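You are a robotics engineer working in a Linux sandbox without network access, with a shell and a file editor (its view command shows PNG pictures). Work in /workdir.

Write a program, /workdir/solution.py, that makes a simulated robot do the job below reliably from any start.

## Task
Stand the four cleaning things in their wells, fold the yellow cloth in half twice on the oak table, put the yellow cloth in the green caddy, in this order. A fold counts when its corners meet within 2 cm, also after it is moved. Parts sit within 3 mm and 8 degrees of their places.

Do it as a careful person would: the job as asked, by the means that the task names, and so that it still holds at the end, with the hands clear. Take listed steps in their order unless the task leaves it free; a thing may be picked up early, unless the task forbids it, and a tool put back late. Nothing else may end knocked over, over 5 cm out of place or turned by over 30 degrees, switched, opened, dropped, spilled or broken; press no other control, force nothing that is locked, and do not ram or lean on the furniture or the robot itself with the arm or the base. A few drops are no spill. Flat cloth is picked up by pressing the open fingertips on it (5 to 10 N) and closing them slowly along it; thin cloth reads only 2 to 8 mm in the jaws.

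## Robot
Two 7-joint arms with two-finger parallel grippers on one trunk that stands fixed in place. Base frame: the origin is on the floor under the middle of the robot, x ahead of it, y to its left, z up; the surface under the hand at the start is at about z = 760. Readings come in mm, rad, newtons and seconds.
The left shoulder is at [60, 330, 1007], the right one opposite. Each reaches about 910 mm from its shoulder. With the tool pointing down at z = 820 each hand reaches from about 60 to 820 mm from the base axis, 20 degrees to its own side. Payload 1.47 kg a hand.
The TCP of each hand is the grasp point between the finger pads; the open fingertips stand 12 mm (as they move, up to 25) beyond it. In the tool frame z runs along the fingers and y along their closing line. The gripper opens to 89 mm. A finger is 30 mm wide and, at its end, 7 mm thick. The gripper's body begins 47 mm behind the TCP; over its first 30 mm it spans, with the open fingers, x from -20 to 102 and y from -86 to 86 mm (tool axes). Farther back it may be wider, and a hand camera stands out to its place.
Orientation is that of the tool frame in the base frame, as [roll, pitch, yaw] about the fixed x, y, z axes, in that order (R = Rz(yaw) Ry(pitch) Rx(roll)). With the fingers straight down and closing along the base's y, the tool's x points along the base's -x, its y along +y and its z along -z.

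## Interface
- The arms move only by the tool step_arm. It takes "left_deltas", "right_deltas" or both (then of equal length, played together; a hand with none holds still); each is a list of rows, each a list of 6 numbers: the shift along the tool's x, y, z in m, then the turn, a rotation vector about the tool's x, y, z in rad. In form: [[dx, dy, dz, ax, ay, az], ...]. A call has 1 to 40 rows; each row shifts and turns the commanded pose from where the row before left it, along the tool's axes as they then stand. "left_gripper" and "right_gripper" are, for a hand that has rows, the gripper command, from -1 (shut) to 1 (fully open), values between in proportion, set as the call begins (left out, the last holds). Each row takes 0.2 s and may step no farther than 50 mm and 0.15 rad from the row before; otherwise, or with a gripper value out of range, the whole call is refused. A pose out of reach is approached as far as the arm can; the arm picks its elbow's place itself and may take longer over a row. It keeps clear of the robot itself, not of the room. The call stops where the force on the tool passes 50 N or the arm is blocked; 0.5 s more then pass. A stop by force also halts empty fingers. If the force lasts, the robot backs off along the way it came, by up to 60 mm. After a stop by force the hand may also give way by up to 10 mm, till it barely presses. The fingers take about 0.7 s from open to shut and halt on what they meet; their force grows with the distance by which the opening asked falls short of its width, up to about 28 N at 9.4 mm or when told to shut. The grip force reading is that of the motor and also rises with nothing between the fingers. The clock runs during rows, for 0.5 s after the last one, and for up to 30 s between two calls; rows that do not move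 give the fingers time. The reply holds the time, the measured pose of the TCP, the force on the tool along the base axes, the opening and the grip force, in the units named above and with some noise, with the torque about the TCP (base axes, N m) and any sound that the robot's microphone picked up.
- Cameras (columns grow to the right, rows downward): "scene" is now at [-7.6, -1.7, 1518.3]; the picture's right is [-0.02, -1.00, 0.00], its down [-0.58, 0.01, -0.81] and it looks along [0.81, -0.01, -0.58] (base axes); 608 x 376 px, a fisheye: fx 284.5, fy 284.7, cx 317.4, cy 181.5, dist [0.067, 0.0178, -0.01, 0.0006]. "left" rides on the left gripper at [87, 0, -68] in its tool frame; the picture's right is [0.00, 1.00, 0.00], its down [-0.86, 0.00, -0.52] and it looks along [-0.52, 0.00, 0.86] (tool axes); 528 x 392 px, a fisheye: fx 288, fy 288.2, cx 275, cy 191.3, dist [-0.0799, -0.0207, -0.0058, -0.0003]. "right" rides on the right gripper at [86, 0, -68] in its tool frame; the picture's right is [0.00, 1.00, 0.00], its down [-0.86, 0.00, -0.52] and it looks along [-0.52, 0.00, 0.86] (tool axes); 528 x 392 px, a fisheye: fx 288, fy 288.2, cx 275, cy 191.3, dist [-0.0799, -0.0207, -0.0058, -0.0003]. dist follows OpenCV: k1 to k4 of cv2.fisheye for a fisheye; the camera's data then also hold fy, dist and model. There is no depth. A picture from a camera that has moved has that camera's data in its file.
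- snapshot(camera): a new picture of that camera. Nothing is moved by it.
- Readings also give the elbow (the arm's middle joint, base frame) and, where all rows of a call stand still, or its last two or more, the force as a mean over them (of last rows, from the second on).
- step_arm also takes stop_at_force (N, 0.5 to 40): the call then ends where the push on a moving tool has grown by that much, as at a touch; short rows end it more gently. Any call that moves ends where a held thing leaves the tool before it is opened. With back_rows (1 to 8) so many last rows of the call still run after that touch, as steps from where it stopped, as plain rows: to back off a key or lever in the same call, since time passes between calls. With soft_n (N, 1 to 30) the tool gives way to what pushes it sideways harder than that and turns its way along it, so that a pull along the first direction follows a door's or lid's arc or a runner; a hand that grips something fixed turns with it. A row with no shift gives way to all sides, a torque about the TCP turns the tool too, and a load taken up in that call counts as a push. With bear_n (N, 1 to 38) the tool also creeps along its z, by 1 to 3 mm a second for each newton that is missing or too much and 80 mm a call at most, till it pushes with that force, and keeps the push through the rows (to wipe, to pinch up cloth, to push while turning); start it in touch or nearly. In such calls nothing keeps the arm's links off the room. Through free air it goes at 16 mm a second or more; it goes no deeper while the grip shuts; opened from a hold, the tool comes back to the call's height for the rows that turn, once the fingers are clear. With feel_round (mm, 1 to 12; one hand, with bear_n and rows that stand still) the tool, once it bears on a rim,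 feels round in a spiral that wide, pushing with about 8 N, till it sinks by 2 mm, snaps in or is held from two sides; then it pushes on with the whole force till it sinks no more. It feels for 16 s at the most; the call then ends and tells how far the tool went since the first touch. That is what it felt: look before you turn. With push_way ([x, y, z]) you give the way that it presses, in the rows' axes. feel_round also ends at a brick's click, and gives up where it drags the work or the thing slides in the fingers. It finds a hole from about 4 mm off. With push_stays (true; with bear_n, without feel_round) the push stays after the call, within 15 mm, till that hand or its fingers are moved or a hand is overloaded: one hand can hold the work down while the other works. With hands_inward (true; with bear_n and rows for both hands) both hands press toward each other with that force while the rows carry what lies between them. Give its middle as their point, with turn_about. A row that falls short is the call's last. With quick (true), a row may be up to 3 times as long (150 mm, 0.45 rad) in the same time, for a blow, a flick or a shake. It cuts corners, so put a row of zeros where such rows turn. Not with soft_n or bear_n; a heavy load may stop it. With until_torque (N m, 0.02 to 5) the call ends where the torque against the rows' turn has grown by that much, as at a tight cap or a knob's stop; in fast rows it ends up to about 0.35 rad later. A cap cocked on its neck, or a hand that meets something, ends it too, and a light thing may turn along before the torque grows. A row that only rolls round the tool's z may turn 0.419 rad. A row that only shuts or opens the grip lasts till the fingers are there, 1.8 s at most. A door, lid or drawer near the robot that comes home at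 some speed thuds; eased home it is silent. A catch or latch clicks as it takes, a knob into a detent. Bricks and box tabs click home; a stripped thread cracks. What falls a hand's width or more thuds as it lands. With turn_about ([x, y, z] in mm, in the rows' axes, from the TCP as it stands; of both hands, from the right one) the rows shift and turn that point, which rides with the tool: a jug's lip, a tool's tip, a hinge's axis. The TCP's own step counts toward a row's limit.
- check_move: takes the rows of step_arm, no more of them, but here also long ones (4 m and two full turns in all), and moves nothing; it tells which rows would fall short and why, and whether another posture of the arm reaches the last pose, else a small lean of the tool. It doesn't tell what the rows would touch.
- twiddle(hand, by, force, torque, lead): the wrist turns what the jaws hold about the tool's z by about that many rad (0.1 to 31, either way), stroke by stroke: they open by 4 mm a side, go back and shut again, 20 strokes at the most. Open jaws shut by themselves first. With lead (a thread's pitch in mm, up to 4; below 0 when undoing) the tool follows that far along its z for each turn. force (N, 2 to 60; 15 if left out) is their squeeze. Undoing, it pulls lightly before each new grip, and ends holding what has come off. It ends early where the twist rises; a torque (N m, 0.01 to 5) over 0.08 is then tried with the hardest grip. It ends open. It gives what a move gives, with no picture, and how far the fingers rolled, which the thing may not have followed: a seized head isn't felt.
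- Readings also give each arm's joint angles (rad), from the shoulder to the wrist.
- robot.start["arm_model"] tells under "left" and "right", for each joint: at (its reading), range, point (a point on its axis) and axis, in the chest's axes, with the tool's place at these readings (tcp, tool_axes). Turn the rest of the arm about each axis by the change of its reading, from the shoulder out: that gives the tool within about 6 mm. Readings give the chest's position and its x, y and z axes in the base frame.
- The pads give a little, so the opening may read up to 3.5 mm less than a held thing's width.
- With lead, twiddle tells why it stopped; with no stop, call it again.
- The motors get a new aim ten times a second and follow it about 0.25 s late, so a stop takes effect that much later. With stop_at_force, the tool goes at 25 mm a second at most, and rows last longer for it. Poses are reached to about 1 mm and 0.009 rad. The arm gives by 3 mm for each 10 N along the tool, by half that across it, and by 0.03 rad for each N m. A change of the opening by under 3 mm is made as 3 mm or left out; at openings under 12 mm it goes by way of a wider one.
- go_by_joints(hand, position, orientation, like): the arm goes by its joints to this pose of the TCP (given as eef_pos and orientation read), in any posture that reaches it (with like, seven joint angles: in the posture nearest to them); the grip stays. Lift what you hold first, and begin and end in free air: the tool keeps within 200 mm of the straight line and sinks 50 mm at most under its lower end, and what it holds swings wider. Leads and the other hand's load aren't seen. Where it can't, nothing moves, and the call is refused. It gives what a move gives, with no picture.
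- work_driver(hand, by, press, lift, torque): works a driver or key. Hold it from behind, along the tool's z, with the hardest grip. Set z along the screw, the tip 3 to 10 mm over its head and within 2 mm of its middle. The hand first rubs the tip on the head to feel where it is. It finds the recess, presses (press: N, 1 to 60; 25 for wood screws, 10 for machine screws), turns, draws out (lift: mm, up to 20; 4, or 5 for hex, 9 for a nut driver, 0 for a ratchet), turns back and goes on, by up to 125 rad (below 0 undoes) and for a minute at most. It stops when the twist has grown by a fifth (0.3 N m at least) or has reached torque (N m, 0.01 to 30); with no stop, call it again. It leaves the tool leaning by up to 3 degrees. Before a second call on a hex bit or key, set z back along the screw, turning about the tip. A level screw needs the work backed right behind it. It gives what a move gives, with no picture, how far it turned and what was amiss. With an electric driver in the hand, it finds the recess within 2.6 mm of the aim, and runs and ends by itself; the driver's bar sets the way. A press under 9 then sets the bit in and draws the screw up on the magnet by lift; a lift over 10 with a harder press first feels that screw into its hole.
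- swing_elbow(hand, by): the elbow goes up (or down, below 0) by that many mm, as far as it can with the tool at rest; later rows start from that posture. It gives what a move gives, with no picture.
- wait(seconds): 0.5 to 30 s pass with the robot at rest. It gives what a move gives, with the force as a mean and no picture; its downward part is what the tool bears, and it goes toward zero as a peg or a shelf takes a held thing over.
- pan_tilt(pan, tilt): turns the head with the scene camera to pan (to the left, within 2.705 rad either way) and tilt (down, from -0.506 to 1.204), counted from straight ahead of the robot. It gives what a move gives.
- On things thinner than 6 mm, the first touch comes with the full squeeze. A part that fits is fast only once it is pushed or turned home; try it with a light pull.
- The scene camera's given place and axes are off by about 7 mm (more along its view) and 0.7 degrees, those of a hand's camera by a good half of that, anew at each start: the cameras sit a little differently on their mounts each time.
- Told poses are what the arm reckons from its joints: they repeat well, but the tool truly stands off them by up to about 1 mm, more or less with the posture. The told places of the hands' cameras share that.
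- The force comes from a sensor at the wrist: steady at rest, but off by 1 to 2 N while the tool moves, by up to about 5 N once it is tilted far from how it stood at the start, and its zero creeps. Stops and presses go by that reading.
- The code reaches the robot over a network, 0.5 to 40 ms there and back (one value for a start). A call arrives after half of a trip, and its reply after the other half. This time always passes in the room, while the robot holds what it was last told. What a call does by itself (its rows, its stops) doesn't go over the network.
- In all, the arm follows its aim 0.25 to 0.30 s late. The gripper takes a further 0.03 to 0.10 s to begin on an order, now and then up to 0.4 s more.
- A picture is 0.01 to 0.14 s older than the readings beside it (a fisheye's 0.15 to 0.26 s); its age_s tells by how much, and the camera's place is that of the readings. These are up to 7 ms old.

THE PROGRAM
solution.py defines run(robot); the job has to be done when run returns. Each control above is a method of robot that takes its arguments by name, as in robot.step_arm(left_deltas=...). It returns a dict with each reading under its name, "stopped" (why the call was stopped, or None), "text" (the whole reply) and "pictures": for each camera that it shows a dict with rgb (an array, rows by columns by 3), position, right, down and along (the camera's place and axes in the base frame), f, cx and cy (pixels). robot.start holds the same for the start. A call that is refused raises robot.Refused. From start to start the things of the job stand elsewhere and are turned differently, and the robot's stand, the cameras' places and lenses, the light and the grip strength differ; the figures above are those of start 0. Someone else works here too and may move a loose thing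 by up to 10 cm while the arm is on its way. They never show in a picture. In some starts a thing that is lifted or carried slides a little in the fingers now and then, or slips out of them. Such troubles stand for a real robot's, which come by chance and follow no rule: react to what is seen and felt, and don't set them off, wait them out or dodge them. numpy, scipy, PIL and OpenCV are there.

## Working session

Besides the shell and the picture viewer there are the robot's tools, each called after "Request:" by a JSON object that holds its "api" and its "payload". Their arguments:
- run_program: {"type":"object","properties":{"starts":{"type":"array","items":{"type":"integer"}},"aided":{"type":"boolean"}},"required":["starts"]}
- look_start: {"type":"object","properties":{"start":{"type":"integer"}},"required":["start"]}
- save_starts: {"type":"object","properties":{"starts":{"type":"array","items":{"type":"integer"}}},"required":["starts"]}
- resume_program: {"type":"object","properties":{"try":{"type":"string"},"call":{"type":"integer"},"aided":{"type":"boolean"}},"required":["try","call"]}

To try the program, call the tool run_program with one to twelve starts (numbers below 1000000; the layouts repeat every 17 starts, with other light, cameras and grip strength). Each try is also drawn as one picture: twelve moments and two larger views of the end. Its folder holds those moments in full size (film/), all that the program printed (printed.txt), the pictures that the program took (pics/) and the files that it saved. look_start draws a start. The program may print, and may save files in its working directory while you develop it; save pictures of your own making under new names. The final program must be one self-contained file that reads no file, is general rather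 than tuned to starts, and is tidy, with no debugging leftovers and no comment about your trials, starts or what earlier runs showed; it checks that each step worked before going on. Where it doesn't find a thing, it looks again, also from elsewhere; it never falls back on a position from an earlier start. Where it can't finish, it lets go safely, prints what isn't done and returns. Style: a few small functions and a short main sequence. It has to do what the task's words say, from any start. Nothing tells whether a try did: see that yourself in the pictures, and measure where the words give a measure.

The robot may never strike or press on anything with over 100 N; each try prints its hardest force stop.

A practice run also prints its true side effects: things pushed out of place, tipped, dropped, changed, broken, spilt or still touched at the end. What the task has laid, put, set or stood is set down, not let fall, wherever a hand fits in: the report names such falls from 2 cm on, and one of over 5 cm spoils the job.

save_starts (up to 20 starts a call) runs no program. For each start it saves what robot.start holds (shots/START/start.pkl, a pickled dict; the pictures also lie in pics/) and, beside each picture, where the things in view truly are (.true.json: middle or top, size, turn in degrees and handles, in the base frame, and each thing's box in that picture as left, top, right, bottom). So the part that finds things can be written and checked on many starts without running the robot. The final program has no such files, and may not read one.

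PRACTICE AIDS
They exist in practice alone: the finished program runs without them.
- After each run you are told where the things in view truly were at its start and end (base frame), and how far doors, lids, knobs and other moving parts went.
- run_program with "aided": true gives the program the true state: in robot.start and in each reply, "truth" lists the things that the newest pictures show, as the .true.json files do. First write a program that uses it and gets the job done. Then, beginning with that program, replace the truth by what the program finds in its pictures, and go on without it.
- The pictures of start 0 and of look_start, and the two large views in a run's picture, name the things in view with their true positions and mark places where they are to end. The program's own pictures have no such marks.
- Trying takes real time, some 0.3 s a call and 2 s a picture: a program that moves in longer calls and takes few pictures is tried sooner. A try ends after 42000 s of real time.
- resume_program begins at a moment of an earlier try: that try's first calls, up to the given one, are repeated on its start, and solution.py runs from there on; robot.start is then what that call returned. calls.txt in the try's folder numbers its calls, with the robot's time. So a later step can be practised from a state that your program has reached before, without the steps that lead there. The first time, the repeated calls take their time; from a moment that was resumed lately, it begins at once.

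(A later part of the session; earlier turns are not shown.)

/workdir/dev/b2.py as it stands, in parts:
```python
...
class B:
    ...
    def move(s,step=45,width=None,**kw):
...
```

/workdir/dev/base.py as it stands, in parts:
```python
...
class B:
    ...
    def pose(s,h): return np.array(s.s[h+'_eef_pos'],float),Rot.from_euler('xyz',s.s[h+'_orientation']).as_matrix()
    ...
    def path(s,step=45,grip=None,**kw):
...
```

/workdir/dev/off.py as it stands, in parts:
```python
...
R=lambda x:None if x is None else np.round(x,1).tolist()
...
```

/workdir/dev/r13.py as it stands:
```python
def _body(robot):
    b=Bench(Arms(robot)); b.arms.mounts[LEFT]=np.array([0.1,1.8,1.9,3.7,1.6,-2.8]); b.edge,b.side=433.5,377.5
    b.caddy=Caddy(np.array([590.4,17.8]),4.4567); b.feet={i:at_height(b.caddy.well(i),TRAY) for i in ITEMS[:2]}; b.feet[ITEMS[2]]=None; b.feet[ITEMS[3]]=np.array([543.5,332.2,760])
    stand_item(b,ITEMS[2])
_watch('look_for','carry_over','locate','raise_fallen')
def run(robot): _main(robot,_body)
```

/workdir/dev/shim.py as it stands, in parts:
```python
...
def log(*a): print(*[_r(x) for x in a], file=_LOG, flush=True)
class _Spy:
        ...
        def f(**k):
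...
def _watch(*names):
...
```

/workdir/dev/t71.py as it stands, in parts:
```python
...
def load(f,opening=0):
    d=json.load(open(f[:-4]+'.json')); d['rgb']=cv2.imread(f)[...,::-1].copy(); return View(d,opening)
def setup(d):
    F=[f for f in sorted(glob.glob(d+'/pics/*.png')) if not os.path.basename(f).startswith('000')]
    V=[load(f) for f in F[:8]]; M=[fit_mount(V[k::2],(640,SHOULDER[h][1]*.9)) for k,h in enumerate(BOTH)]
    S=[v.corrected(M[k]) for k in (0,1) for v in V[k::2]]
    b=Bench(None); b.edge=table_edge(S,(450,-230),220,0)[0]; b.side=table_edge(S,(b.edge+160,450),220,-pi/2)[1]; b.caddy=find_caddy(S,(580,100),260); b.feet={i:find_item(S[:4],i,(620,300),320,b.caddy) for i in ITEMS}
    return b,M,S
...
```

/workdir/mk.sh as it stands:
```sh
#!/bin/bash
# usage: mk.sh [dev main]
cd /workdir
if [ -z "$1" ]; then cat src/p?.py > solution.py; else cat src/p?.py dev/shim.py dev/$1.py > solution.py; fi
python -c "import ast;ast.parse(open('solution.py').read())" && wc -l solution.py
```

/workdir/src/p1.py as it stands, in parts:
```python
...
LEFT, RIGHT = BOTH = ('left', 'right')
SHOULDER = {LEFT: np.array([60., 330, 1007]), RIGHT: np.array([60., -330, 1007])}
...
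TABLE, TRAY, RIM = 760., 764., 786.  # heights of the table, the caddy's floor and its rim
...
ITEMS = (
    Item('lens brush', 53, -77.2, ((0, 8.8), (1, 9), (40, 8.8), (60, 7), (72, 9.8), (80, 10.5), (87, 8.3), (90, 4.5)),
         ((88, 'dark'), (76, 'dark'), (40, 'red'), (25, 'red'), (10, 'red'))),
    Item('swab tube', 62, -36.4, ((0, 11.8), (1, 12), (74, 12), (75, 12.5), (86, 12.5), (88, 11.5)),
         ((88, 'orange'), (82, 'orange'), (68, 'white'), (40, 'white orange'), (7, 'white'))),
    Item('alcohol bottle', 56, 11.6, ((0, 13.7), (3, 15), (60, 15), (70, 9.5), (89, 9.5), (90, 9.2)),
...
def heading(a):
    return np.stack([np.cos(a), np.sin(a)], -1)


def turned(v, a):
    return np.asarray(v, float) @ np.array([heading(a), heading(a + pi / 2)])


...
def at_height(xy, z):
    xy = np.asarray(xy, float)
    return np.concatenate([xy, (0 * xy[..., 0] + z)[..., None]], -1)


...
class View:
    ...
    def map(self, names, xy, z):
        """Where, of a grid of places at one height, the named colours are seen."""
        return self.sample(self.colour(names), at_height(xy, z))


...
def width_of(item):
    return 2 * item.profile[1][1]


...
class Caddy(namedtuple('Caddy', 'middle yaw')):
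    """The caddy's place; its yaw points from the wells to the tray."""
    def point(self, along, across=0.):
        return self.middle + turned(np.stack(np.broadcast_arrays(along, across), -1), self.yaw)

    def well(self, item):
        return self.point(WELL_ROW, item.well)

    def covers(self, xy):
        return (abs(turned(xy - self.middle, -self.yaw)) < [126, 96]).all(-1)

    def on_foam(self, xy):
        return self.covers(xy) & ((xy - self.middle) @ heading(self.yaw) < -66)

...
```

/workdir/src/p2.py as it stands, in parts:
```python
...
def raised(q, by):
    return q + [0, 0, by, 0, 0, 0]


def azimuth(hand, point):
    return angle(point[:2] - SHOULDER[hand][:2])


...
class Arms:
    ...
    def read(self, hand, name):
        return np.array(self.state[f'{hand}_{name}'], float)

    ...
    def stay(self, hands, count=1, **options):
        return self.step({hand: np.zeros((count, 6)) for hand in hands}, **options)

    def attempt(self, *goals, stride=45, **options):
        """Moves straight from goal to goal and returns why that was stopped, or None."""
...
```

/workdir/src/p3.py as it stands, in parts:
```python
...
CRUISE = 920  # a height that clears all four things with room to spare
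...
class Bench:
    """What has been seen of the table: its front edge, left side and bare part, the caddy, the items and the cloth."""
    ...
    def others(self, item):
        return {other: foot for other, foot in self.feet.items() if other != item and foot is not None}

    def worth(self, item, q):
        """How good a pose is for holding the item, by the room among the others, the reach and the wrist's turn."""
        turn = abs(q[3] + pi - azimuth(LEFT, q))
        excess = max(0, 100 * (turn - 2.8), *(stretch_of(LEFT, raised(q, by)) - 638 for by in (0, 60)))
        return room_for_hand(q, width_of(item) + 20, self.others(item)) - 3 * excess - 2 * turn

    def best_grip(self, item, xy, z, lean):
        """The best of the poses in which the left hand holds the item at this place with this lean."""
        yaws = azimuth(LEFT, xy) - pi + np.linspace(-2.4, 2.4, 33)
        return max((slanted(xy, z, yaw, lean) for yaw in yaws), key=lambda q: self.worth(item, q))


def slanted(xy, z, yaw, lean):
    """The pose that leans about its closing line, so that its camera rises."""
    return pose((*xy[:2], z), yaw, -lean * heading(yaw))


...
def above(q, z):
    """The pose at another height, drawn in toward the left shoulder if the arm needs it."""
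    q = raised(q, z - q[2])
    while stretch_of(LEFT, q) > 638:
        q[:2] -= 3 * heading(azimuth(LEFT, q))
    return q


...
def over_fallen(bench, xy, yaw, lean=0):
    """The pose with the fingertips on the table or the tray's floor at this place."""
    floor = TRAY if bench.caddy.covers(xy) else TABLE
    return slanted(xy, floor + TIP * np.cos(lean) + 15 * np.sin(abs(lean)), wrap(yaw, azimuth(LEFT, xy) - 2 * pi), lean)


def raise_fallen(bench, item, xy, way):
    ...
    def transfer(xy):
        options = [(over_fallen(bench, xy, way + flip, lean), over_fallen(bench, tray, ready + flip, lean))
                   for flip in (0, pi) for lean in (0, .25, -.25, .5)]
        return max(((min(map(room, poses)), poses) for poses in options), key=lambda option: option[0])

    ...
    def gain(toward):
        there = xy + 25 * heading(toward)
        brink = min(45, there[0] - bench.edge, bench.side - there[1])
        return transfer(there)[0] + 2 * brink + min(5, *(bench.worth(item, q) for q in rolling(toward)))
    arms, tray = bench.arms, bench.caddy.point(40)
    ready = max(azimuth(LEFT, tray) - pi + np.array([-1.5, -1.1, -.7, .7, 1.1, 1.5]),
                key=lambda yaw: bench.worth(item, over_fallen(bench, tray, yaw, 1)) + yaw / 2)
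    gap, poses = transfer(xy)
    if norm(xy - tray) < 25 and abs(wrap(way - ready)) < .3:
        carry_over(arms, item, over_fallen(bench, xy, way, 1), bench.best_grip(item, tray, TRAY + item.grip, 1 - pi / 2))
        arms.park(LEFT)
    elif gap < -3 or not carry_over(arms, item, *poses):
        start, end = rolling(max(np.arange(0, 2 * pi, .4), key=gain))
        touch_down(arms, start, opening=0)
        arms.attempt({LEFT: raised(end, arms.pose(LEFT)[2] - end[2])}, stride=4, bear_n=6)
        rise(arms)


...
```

Request:
{"api": "resume_program", "payload": {"try": "085_start189", "call": 96, "aided": true}}

```text
start 189: the program ran to its end; ended at 867 s after 348 calls; force stops 0; side effects: none; picture: runs/087_start189/film.png
truly, at the start (base frame, mm): green caddy middle [591.0, 18.0, 773.0], turned -105.0 degrees; screen spray middle [544.0, 333.0, 818.0], turned 149.0 degrees; alcohol bottle middle [539.0, 224.0, 805.0], turned -149.0 degrees; swab tube middle [726.0, 286.0, 804.0], turned 84.0 degrees; lens brush middle [788.0, 270.0, 805.0], turned -53.0 degrees; yellow cloth middle [547.0, -363.0, 775.0], its own corners [[544.0, -278.0, 767.0], [511.0, -359.0, 761.0], [529.0, -490.0, 761.0], [638.0, -295.0, 761.0]], 29% lying open; green caddy top [584.0, -10.0, 764.0], turned -105.0 degrees
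truly, at the end (base frame, mm): green caddy middle [610.0, 12.0, 773.0], turned -100.0 degrees; screen spray middle [544.0, 333.0, 818.0], turned 149.0 degrees; alcohol bottle middle [637.0, 102.0, 809.0], turned 101.0 degrees; swab tube middle [590.0, 110.0, 808.0], turned 79.0 degrees; lens brush middle [549.0, 118.0, 809.0], turned -97.0 degrees; yellow cloth middle [547.0, -363.0, 775.0], its own corners [[544.0, -278.0, 767.0], [511.0, -359.0, 761.0], [529.0, -490.0, 761.0], [638.0, -295.0, 761.0]], 29% lying open; oak table top [970.0, -470.0, 760.0], turned -90.0 degrees; green caddy top [605.0, -17.0, 764.0], turned -100.0 degrees; cover screw middle [615.0, -788.0, 799.0], turned -94.0 degrees; fan tester switch middle [755.0, -92.0, 788.0], turned to -9.0 degrees (shut -9.0, open 9.0); mains connector middle [765.0, 24.0, 767.0], turned 0.0 degrees; cover screw middle [655.0, -791.0, 799.0], turned -94.0 degrees; parts dish middle [765.0, -640.0, 770.0], turned -90.0 degrees; fan tester middle [790.0, -100.0, 776.0], turned -90.0 degrees; brick cover middle [630.0, -865.0, 797.0], turned -94.0 degrees; current dial middle [877.0, -27.0, 825.0], turned to -0.0 degrees (shut 0.0, open 240.0)
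truly, parts that move: fan tester switch turns from -9 (shut) to 9 (open) degrees: -9 at the start, -9 to -9 on the way, -9 at the end; load switch turns from -9 (shut) to 9 (open) degrees: -9 at the start, -9 to -9 on the way, -9 at the end; current dial turns from 0 (shut) to 240 (open) degrees: -0 at the start, -0 to -0 on the way, -0 at the end
```

```bash
cd /workdir; cut -c1-200 runs/087_start189/log.txt
```

```text
look_for alcohol bottle -> [[490.6, 123.4, 760.0], None] T [477.0, 147.0, 774.0] 91 c 9 t 147.1
look_for alcohol bottle -> [[476.6, 133.4], 4.64] T [477.0, 147.0, 774.0] 91 c 18 t 164.0
   ! call 24 ['stop_at_force'] stopped in row 13 (left hand): the force on the tool changed by as much as was asked; the commanded pose now l l[476.2, 141.7, 813.4] F[-0.1, -0.2, 0.0] w0.0 
raise_fallen alcohol bottle -> None T [482.0, 109.0, 774.0] 91 c 26 t 186.1
look_for alcohol bottle -> [[480.6, 95.4], 4.64] T [482.0, 109.0, 774.0] 91 c 35 t 199.1
   ! call 41 ['stop_at_force'] stopped in row 13 (left hand): the force on the tool changed by as much as was asked; the commanded pose now l l[482.7, 103.0, 813.3] F[-0.5, -0.2, 0.1] w0.0 
raise_fallen alcohol bottle -> None T [471.0, 72.0, 774.0] 91 c 43 t 221.6
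look_for alcohol bottle -> [[468.6, 59.4], 4.56] T [471.0, 72.0, 774.0] 91 c 52 t 233.9
   ! call 58 ['stop_at_force'] stopped in row 4 (left hand): touch l[468.8, 60.2, 807.4] F[-0.7, -0.1, 0.4] w49.8 
carry_over alcohol bottle -> False T [471.0, 72.0, 774.0] 91 c 59 t 253.8
   ! call 62 ['stop_at_force'] stopped in row 13 (left hand): the force on the tool changed by as much as was asked; the commanded pose now l l[462.0, 64.3, 813.2] F[-0.5, 0.0, -0.2] w0.0 
raise_fallen alcohol bottle -> None T [488.0, 51.0, 775.0] 90 c 64 t 269.1
look_for alcohol bottle -> [[486.6, 39.4], 4.64] T [488.0, 51.0, 775.0] 90 c 73 t 281.2
   ! call 79 ['stop_at_force'] stopped in row 12 (left hand): the force on the tool changed by as much as was asked; the commanded pose now l l[489.8, 47.4, 813.7] F[-0.6, 0.3, 0.0] w0.0 
raise_fallen alcohol bottle -> None T [476.0, 15.0, 775.0] 90 c 81 t 303.8
look_for alcohol bottle -> [[472.6, 3.4], 4.64] T [476.0, 15.0, 775.0] 90 c 90 t 315.3
   ! call 96 ['stop_at_force'] stopped in row 13 (left hand): the force on the tool changed by as much as was asked; the commanded pose now l l[464.6, 2.7, 813.4] F[-0.4, -0.2, 0.2] w0.0 
raise_fallen alcohol bottle -> None T [492.0, 19.0, 775.0] 90 c 98 t 335.6
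look_for alcohol bottle -> [[488.6, 7.4], 4.56] T [492.0, 19.0, 775.0] 90 c 107 t 348.7
   ! call 113 ['stop_at_force'] stopped in row 12 (left hand): the force on the tool changed by as much as was asked; the commanded pose now l l[492.7, -0.4, 813.7] F[-0.7, 0.2, 0.3] w0.0 
raise_fallen alcohol bottle -> None T [477.0, 52.0, 775.0] 90 c 115 t 371.3
look_for alcohol bottle -> [[474.6, 37.4], 4.64] T [477.0, 52.0, 775.0] 90 c 124 t 387.5
   ! call 130 ['stop_at_force'] stopped in row 7 (left hand): touch l[474.5, 37.3, 801.1] F[-0.4, -0.2, 0.2] w50.2 
carry_over alcohol bottle -> False T [477.0, 52.0, 775.0] 90 c 131 t 406.8
   ! call 134 ['stop_at_force'] stopped in row 12 (left hand): the force on the tool changed by as much as was asked; the commanded pose now l l[474.5, 44.5, 813.6] F[-0.8, 0.0, 0.3] w0.0 
raise_fallen alcohol bottle -> None T [477.0, 16.0, 775.0] 90 c 136 t 420.6
look_for alcohol bottle -> [[474.6, 3.4], 4.64] T [477.0, 16.0, 775.0] 90 c 145 t 432.1
   ! call 151 ['stop_at_force'] stopped in row 5 (left hand): touch l[474.6, 2.2, 808.8] F[-1.1, -0.2, 1.3] w50.5 
carry_over alcohol bottle -> False T [477.0, 16.0, 775.0] 90 c 152 t 450.8
   ! call 155 ['stop_at_force'] stopped in row 13 (left hand): the force on the tool changed by as much as was asked; the commanded pose now l l[474.1, 10.7, 813.6] F[-0.9, -0.3, 0.6] w0.0 
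raise_fallen alcohol bottle -> None T [482.0, -20.0, 775.0] 90 c 157 t 469.0
look_for alcohol bottle -> [[478.6, -30.6], 4.48] T [482.0, -20.0, 775.0] 90 c 166 t 481.9
   ! call 172 ['stop_at_force'] stopped in row 12 (left hand): the force on the tool changed by as much as was asked; the commanded pose now l l[479.6, -38.4, 813.7] F[-0.5, -0.3, 0.5] w0.0 
raise_fallen alcohol bottle -> None T [481.0, 17.0, 775.0] 90 c 174 t 503.9
look_for alcohol bottle -> [[478.6, 5.4], 4.64] T [481.0, 17.0, 775.0] 90 c 183 t 519.8
   ! call 189 ['stop_at_force'] stopped in row 13 (left hand): the force on the tool changed by as much as was asked; the commanded pose now l l[477.4, 12.5, 813.5] F[-0.8, -0.1, 0.4] w0.0 
raise_fallen alcohol bottle -> None T [485.0, -19.0, 775.0] 90 c 191 t 541.6
look_for alcohol bottle -> [[480.6, -30.6], 4.56] T [485.0, -19.0, 775.0] 90 c 200 t 553.1
   ! call 206 ['stop_at_force'] stopped in row 13 (left hand): the force on the tool changed by as much as was asked; the commanded pose now l l[481.5, -38.8, 813.7] F[-0.9, -0.3, 0.5] w0.0 
raise_fallen alcohol bottle -> None T [495.0, 14.0, 774.0] 91 c 208 t 575.3
look_for alcohol bottle -> [[490.6, 1.4], 4.56] T [495.0, 14.0, 774.0] 91 c 217 t 590.9
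   ! call 223 ['stop_at_force'] stopped in row 12 (left hand): the force on the tool changed by as much as was asked; the commanded pose now l l[494.9, -5.8, 813.1] F[-0.7, -0.4, -0.1] w0.0 
raise_fallen alcohol bottle -> None T [480.0, 46.0, 774.0] 91 c 225 t 613.6
look_for alcohol bottle -> [[478.6, 33.4], 4.64] T [480.0, 46.0, 774.0] 91 c 234 t 629.9
   ! call 240 ['stop_at_force'] stopped in row 8 (left hand): touch l[479.4, 32.3, 801.1] F[-0.9, -0.3, -0.1] w50.2 
carry_over alcohol bottle -> False T [480.0, 46.0, 774.0] 91 c 241 t 649.4
   ! call 244 ['stop_at_force'] stopped in row 13 (left hand): the force on the tool changed by as much as was asked; the commanded pose now l l[478.8, 41.0, 813.5] F[-1.2, 0.0, 0.5] w0.0 
raise_fallen alcohol bottle -> None T [483.0, 9.0, 774.0] 91 c 246 t 663.3
look_for alcohol bottle -> [[480.6, -2.6], 4.64] T [483.0, 9.0, 774.0] 91 c 255 t 674.9
   ! call 261 ['stop_at_force'] stopped in row 13 (left hand): the force on the tool changed by as much as was asked; the commanded pose now l l[484.3, -10.0, 813.3] F[-0.8, -0.3, 0.0] w0.0 
raise_fallen alcohol bottle -> None T [471.0, 42.0, 774.0] 91 c 263 t 698.0
look_for alcohol bottle -> [[468.6, 29.4], 4.56] T [471.0, 42.0, 774.0] 91 c 272 t 714.2
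   ! call 278 ['stop_at_force'] stopped in row 14 (left hand): the force on the tool changed by as much as was asked; the commanded pose now l l[469.1, 29.6, 782.8] F[-0.9, -0.2, -0.2] w49.8 
   ! call 283 ['stop_at_force'] stopped in row 14 (left hand): the force on the tool changed by as much as was asked; the commanded pose now l l[601.0, -26.1, 789.4] F[-1.7, 0.0, 0.8] w28.9 
carry_over alcohol bottle -> True T [614.0, -24.0, 778.0] 91 c 285 t 751.8
raise_fallen alcohol bottle -> None T [614.0, -24.0, 778.0] 91 c 285 t 751.8
look_for alcohol bottle -> [[600.6, -26.6], 3.2] T [614.0, -24.0, 778.0] 91 c 294 t 764.9
look_for alcohol bottle -> [[602.6, -26.6], 3.28] T [614.0, -24.0, 778.0] 91 c 303 t 781.4
   ! call 309 ['stop_at_force'] stopped in row 15 (left hand): the force on the tool changed by as much as was asked; the commanded pose now l l[603.6, -26.6, 788.9] F[-1.0, 0.0, 1.3] w50.5 
   ! call 314 ['stop_at_force'] stopped in row 13 (left hand): the force on the tool changed by as much as was asked; the commanded pose now l l[601.0, -25.7, 820.1] F[-0.8, 0.0, -0.7] w29.3 
carry_over alcohol bottle -> True T [605.0, -15.0, 809.0] 0 c 316 t 818.1
raise_fallen alcohol bottle -> None T [605.0, -15.0, 809.0] 0 c 318 t 822.8
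look_for alcohol bottle -> [[604.0, -15.8, 764.0], None] T [605.0, -15.0, 809.0] 0 c 327 t 834.1
locate alcohol bottle -> [604.0, -15.8, 764.0] T [605.0, -15.0, 809.0] 0 c 327 t 834.1
   ! call 343 ['stop_at_force'] stopped in row 17 (left hand): the force on the tool changed by as much as was asked; the commanded pose now l l[636.7, 101.9, 821.9] F[-0.8, -0.6, -0.9] w29.6 
END t 867.1 wall 748
```

```bash
cd /workdir
cat > dev/t73.py <<'E'
exec(open('/workdir/dev/t71.py').read())
import pickle,time
if not os.path.exists('/tmp/b.pkl'):
    B=[]
    for d in sorted(glob.glob('runs/08[45]_start*'))[4:21]:
        b,M,S=setup(d); B.append((b.edge,b.side,tuple(b.caddy),{i.name:f for i,f in b.feet.items()}))
    pickle.dump(B,open('/tmp/b.pkl','wb'))
B=pickle.load(open('/tmp/b.pkl','rb'))
def policy(bench,item,xy,way,kind):
    def room(q):
        walls = abs(turned(bench.caddy.walls() - q[:2], -q[3])) - [17, width_of(item) / 2 + 19]
        return min(bench.worth(item, q), walls.max(1).min()) - 8 * norm(q[4:])
    offs=[(0,0)] if kind==0 else [(a,c) for a in (0,-28) for c in (-5,5)]
    def transfer(xy):
        best=-99
        for flip in (0,pi):
            for lean in (0,.25,-.25,.5):
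                for o in offs:
                    k=(flip,lean,o[0])
                    if k not in E: E[k]=room(over_fallen(bench, tray+turned((o[0],0),ready), ready + flip, lean))
                    if E[k]>best: best=max(best,min(E[k],room(over_fallen(bench, xy+turned(o,way), way + flip, lean))))
        return best
    def rolling(toward):
        return [raised(over_fallen(bench, xy + on * heading(toward), toward + pi), width_of(item) - 4) for on in (-8, 30)]
    def gain(toward):
        w=min(5, *(bench.worth(item, q) for q in rolling(toward)))
        def val(d):
            there=xy+d*heading(toward)
            return min(5,transfer(there))+2*min(32,there[0]-bench.edge,bench.side-there[1])-50*(bench.caddy.covers(there)!=bench.caddy.covers(xy))
        if kind==0: return transfer(xy+25*heading(toward))+w
        return (val(25) if kind==1 else (val(20)+val(50))/2)+w
    E={}; tray=bench.caddy.point(40)
    ready = max(azimuth(LEFT, tray) - pi + np.array([-1.5, -1.1, -.7, .7, 1.1, 1.5]),
                key=lambda yaw: bench.worth(item, over_fallen(bench, tray, yaw, 1)) + yaw / 2)
    if transfer(xy)>=(-3 if kind==0 else -1): return None
    return max(np.arange(0,2*pi,.4),key=gain)
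def free(b,item,xy,way):
    P=xy+np.outer(np.linspace(-item.grip,item.profile[-1][0]-item.grip,8),heading(way)); r=width_of(item)/2
    if norm(P[:,None]-b.caddy.walls(),axis=2).min()<r+1 or b.caddy.on_foam(P).any(): return False
    return all(norm(P-f[:2],axis=1).min()>r+width_of(o)/2 for o,f in b.others(item).items())
rng=np.random.default_rng(1); cases=[]
for e,s,c,F in B:
    for it in (ITEMS[2],)*3+(ITEMS[0],ITEMS[1],ITEMS[3]):
        b=Bench(None); b.edge,b.side,b.caddy=e,s,Caddy(*c); b.feet={i:F[i.name] for i in ITEMS}
        if any(f is None for f in b.feet.values()): continue
        for i in sorted(ITEMS,key=lambda i:norm(b.caddy.well(i)-SHOULDER[LEFT][:2])):
            if i==it: break
            b.feet[i]=at_height(b.caddy.well(i),TRAY)
        while True:
            u=np.clip(rng.uniform(-.5,1.2),0,1); xy=(1-u)*b.feet[it][:2]+u*b.caddy.point(-40)+rng.normal(0,45,2); way=rng.uniform(0,2*pi)
            if free(b,it,xy,way) and min(xy[0]-e,s-xy[1])>20 and norm(xy-SHOULDER[LEFT][:2])<800: break
        cases.append((b,it,xy,way))
import collections
for kind in map(int,sys.argv[1:]):
    t=time.time(); out=[]
    for k,(b,it,xy,way) in enumerate(cases):
        for n in range(9):
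            toward=policy(b,it,xy,way,kind)
            if toward is None: break
            step=turned(turned(38*heading(toward),-way)*[1,.5],way)/10
            for _ in range(10):
                if free(b,it,xy+step,way): xy=xy+step
            if min(xy[0]-b.edge,b.side-xy[1])<15: n=-1; break
        out.append(n)
    print(kind,sorted(collections.Counter(out).items()),round(time.time()-t),[(k,cases[k][1].name[:4],R(cases[k][2]),bool(cases[k][0].caddy.covers(cases[k][2]))) for k,n in enumerate(out) if n in(-1,8)],flush=True)
E
timeout 560 python3 dev/t73.py 0 1 2
```

```text
0 [(0, 84), (1, 12), (2, 3), (3, 1), (8, 2)] 3 [(33, 'lens', [658.6, 214.4], False), (51, 'lens', [653.9, 435.9], False)]
1 [(0, 88), (1, 10), (2, 1), (3, 2), (8, 1)] 7 [(85, 'alco', [513.3, 99.8], True)]
2 [(0, 88), (1, 10), (2, 2), (3, 1), (8, 1)] 11 [(85, 'alco', [513.3, 99.8], True)]
```

```bash
cd /workdir; python3 - <<'E'
s=open('dev/t73.py').read()
s=s.replace("for e,s,c,F in B:","for e,s,c,F in B*8:").replace("import collections\n","""import collections
b=Bench(None); b.edge,b.side=433.5,377.5; b.caddy=Caddy(np.array([590.4,17.8]),4.4567); b.feet={i:at_height(b.caddy.well(i),TRAY) for i in ITEMS[:2]}; b.feet[ITEMS[3]]=np.array([543.5,332.2,760])
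cases.insert(0,(b,ITEMS[2],np.array([476.6,133.4]),4.64))
""").replace("print(kind,","print(kind,'189:',out[0],")
open('dev/t73.py','w').write(s)
E
timeout 570 python3 dev/t73.py 0 1 2 | cut -c1-1100
```

```text
0 189: -1 [(-1, 4), (0, 659), (1, 96), (2, 33), (3, 7), (4, 2), (5, 1), (8, 15)] 29 [(0, 'alco', [476.6, 133.4], False), (34, 'lens', [658.6, 214.4], False), (52, 'lens', [653.9, 435.9], False), (148, 'lens', [656.2, 345.9], False), (163, 'alco', [467.0, 130.1], False), (250, 'lens', [665.9, 393.7], False), (311, 'swab', [530.0, 294.6], False), (339, 'alco', [588.4, 29.7], True), (413, 'swab', [471.0, 285.1], False), (442, 'lens', [642.2, 183.0], False), (454, 'lens', [685.7, 374.0], False), (487, 'alco', [592.3, 387.2], False), (611, 'swab', [528.8, 319.3], False), (646, 'lens', [604.7, 147.1], False), (658, 'lens', [634.7, 420.4], False), (682, 'lens', [522.9, 333.6], False), (748, 'lens', [643.7, 193.2], False), (783, 'alco', [652.2, 334.2], False), (813, 'alco', [607.2, 330.9], False)]
1 189: 0 [(0, 700), (1, 72), (2, 24), (3, 5), (4, 3), (5, 1), (6, 1), (8, 11)] 68 [(86, 'alco', [513.3, 99.8], True), (148, 'lens', [656.2, 345.9], False), (319, 'alco', [623.4, 333.4], False), (442, 'lens', [642.2, 183.0], False), (643, 'alco', [476.7, 214.4], False), (646, 'lens', [604.7, 147.1], False), (658, 'lens', [634.7, 420.4], False), (682, 'lens', [522.9, 333.6], False), (748, 'lens', [643.7, 193.2], False), (783, 'alco', [652.2, 334.2], False), (813, 'alco', [607.2, 330.9], False)]
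2 189: 0 [(0, 700), (1, 68), (2, 25), (3, 9), (4, 2), (5, 1), (8, 12)] 116 [(86, 'alco', [513.3, 99.8], True), (116, 'alco', [624.6, 328.7], False), (148, 'lens', [656.2, 345.9], False), (311, 'swab', [530.0, 294.6], False), (319, 'alco', [623.4, 333.4], False), (442, 'lens', [642.2, 183.0], False), (643, 'alco', [476.7, 214.4], False), (646, 'lens', [604.7, 147.1], False), (658, 'lens', [634.7, 420.4], False), (682, 'lens', [522.9, 333.6], False), (748, 'lens', [643.7, 193.2], False), (813, 'alco', [607.2, 330.9], False)]
```

```bash
cd /workdir; python3 - <<'E'
def sub(f,a,b):
    s=open(f).read(); assert s.count(a)==1,(f,a,s.count(a)); open(f,'w').write(s.replace(a,b))
f='src/p3.py'
sub(f,'''        options = [(over_fallen(bench, xy, way + flip, lean), over_fallen(bench, tray, ready + flip, lean))
                   for flip in (0, pi) for lean in (0, .25, -.25, .5)]
''','''        options = [(over_fallen(bench, xy + turned((along, aside), way), way + flip, lean),
                    over_fallen(bench, tray + along * heading(ready), ready + flip, lean))
                   for flip, lean, along, aside in itertools.product((0, pi), (0, .25, -.25, .5), (-28, 0), (0, -5, 5))]
''')
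sub(f,"brink = min(45, there[0]","brink = min(32, there[0]")
sub(f,"elif gap < -3 or","elif gap < -1 or")
E
cat > dev/m9.py <<'E'
# items only; the bottle, and by chance the others, are let fall once, to exercise the recovery
STEPS=STEPS[:2]; _rng=np.random.default_rng(); _dropped=set(); _ins=insert_item
def insert_item(bench,item,lean,bands):
    first=item not in _dropped; _dropped.add(item)
    if not first or (item is not ITEMS[2] and _rng.uniform()>.2): return _ins(bench,item,lean,bands)
    a=bench.arms; q=a.pose(LEFT); yaw=bench.best_grip(item,bench.caddy.well(item),TRAY+item.grip,lean)[3]
    g=above(slanted(bench.caddy.point(-40),0,yaw,lean),CRUISE+item.grip); s=_rng.uniform(-.3,.9)
    if s<0: a.move({LEFT:raised(q,s*300)}); a.attempt({LEFT:q},opening=width_of(item)+6)
    else: a.move({LEFT:q+s*(g-q)}); a.attempt({LEFT:q+(s+.1)*(g-q)},opening=width_of(item)+6)
    a.stay([LEFT],4,opening=0); log('DROP',item,round(s,2),a.pose(LEFT)[:3]); return False
_watch('look_for','carry_over','locate','raise_fallen')
E
cat dev/m4.py dev/m9.py > dev/x9.py; ./mk.sh x9
```

```text
1463 solution.py
```

Request:
{"api": "resume_program", "payload": {"try": "085_start189", "call": 96, "aided": true}}

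```text
start 189: the program ran to its end; ended at 296 s after 90 calls; force stops 0; side effects: none; picture: runs/088_start189/film.png
truly, at the start (base frame, mm): green caddy middle [591.0, 18.0, 773.0], turned -105.0 degrees; screen spray middle [544.0, 333.0, 818.0], turned 149.0 degrees; alcohol bottle middle [539.0, 224.0, 805.0], turned -149.0 degrees; swab tube middle [726.0, 286.0, 804.0], turned 84.0 degrees; lens brush middle [788.0, 270.0, 805.0], turned -53.0 degrees; yellow cloth middle [547.0, -363.0, 775.0], its own corners [[544.0, -278.0, 767.0], [511.0, -359.0, 761.0], [529.0, -490.0, 761.0], [638.0, -295.0, 761.0]], 29% lying open; green caddy top [584.0, -10.0, 764.0], turned -105.0 degrees
truly, at the end (base frame, mm): green caddy middle [591.0, 18.0, 773.0], turned -105.0 degrees; screen spray middle [544.0, 333.0, 818.0], turned 149.0 degrees; alcohol bottle middle [477.0, 147.0, 774.0], turned -5.0 degrees; swab tube middle [580.0, 118.0, 808.0], turned 74.0 degrees; lens brush middle [540.0, 130.0, 809.0], turned -103.0 degrees; yellow cloth middle [547.0, -363.0, 775.0], its own corners [[544.0, -278.0, 767.0], [511.0, -359.0, 761.0], [529.0, -490.0, 761.0], [638.0, -295.0, 761.0]], 29% lying open; green caddy top [584.0, -10.0, 764.0], turned -105.0 degrees; fan tester switch middle [755.0, -92.0, 788.0], turned to -9.0 degrees (shut -9.0, open 9.0); fan tester middle [790.0, -100.0, 776.0], turned -90.0 degrees; cover screw middle [615.0, -788.0, 799.0], turned -94.0 degrees; mains connector middle [765.0, 24.0, 767.0], turned 0.0 degrees; cover screw middle [655.0, -791.0, 799.0], turned -94.0 degrees; parts dish middle [765.0, -640.0, 770.0], turned -90.0 degrees; current dial middle [877.0, -27.0, 825.0], turned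 to -0.0 degrees (shut 0.0, open 240.0); fan tester battery middle [832.0, -100.0, 771.0], turned -90.0 degrees; load switch middle [879.0, 31.0, 818.0], turned to -9.0 degrees (shut -9.0, open 9.0)
truly, parts that move: fan tester switch turns from -9 (shut) to 9 (open) degrees: -9 at the start, -9 to -9 on the way, -9 at the end; load switch turns from -9 (shut) to 9 (open) degrees: -9 at the start, -9 to -9 on the way, -9 at the end; current dial turns from 0 (shut) to 240 (open) degrees: -0 at the start, -0 to -0 on the way, -0 at the end
Not done: standing the cleaning things in their wells (the lens brush is nowhere to be seen).
```

```bash
cd /workdir; ./mk.sh r13
```

```text
1411 solution.py
```

Request:
{"api": "resume_program", "payload": {"try": "085_start189", "call": 96, "aided": true}}

```text
start 189: the program ran to its end; ended at 315 s after 94 calls; force stops 0; side effects: none; picture: runs/089_start189/film.png
truly, at the start (base frame, mm): green caddy middle [591.0, 18.0, 773.0], turned -105.0 degrees; screen spray middle [544.0, 333.0, 818.0], turned 149.0 degrees; alcohol bottle middle [539.0, 224.0, 805.0], turned -149.0 degrees; swab tube middle [726.0, 286.0, 804.0], turned 84.0 degrees; lens brush middle [788.0, 270.0, 805.0], turned -53.0 degrees; yellow cloth middle [547.0, -363.0, 775.0], its own corners [[544.0, -278.0, 767.0], [511.0, -359.0, 761.0], [529.0, -490.0, 761.0], [638.0, -295.0, 761.0]], 29% lying open; green caddy top [584.0, -10.0, 764.0], turned -105.0 degrees
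truly, at the end (base frame, mm): green caddy middle [592.0, 18.0, 773.0], turned -105.0 degrees; screen spray middle [544.0, 333.0, 818.0], turned 149.0 degrees; alcohol bottle middle [627.0, 106.0, 809.0], turned -157.0 degrees; swab tube middle [580.0, 118.0, 808.0], turned 74.0 degrees; lens brush middle [540.0, 130.0, 809.0], turned -103.0 degrees; yellow cloth middle [547.0, -363.0, 775.0], its own corners [[544.0, -278.0, 767.0], [511.0, -359.0, 761.0], [529.0, -490.0, 761.0], [638.0, -295.0, 761.0]], 29% lying open; oak table top [970.0, -470.0, 760.0], turned -90.0 degrees; green caddy top [584.0, -10.0, 764.0], turned -105.0 degrees; cover screw middle [615.0, -788.0, 799.0], turned -94.0 degrees; cover screw middle [655.0, -791.0, 799.0], turned -94.0 degrees; fan tester switch middle [755.0, -92.0, 788.0], turned to -9.0 degrees (shut -9.0, open 9.0); parts dish middle [765.0, -640.0, 770.0], turned -90.0 degrees; mains connector middle [765.0, 24.0, 767.0], turned 0.0 degrees; fan tester middle [790.0, -100.0, 776.0], turned -90.0 degrees; brick cover middle [630.0, -865.0, 797.0], turned -94.0 degrees; cross screwdriver middle [505.0, -880.0, 775.0], turned -88.0 degrees
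truly, parts that move: fan tester switch turns from -9 (shut) to 9 (open) degrees: -9 at the start, -9 to -9 on the way, -9 at the end; load switch turns from -9 (shut) to 9 (open) degrees: -9 at the start, -9 to -9 on the way, -9 at the end; current dial turns from 0 (shut) to 240 (open) degrees: -0 at the start, -0 to -0 on the way, -0 at the end
```

```bash
cd /workdir; cut -c1-200 runs/089_start189/log.txt | sed 's/the force on the tool changed by as much as was asked; the commanded pose now l/touch/'; ./mk.sh x9
```

```text
look_for alcohol bottle -> [[490.3, 123.2, 760.0], None] T [477.0, 147.0, 774.0] 91 c 9 t 147.3
look_for alcohol bottle -> [[476.3, 135.2], 4.64] T [477.0, 147.0, 774.0] 91 c 18 t 164.2
   ! call 24 ['stop_at_force'] stopped in row 14 (left hand): touch l[474.0, 163.5, 786.0] F[-0.1, -0.3, 0.3] w49.8 
   ! call 29 ['stop_at_force'] stopped in row 14 (left hand): touch l[608.3, -19.8, 792.3] F[-0.8, 0.0, 1.4] w29.3 
carry_over alcohol bottle -> True T [593.0, -21.0, 778.0] 91 c 31 t 201.6
raise_fallen alcohol bottle -> None T [593.0, -21.0, 778.0] 91 c 31 t 201.6
look_for alcohol bottle -> [[582.3, -22.8], 3.28] T [593.0, -21.0, 778.0] 91 c 40 t 215.1
look_for alcohol bottle -> [[582.3, -22.8], 3.28] T [593.0, -21.0, 778.0] 91 c 49 t 231.6
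   ! call 55 ['stop_at_force'] stopped in row 14 (left hand): touch l[582.7, -23.4, 789.0] F[-0.9, 0.4, 1.6] w50.2 
   ! call 60 ['stop_at_force'] stopped in row 14 (left hand): touch l[580.6, -21.8, 821.1] F[-0.3, -0.1, -0.1] w29.3 
carry_over alcohol bottle -> True T [584.0, -11.0, 809.0] 0 c 62 t 267.2
raise_fallen alcohol bottle -> None T [584.0, -11.0, 809.0] 0 c 64 t 271.8
look_for alcohol bottle -> [[582.3, -11.3, 764.0], None] T [584.0, -11.0, 809.0] 0 c 73 t 283.0
locate alcohol bottle -> [582.3, -11.3, 764.0] T [584.0, -11.0, 809.0] 0 c 73 t 283.0
   ! call 89 ['stop_at_force'] stopped in row 17 (left hand): touch l[626.7, 105.6, 821.1] F[-0.6, 0.1, 0.3] w30.0 
END t 315.1 wall 207
1463 solution.py
```

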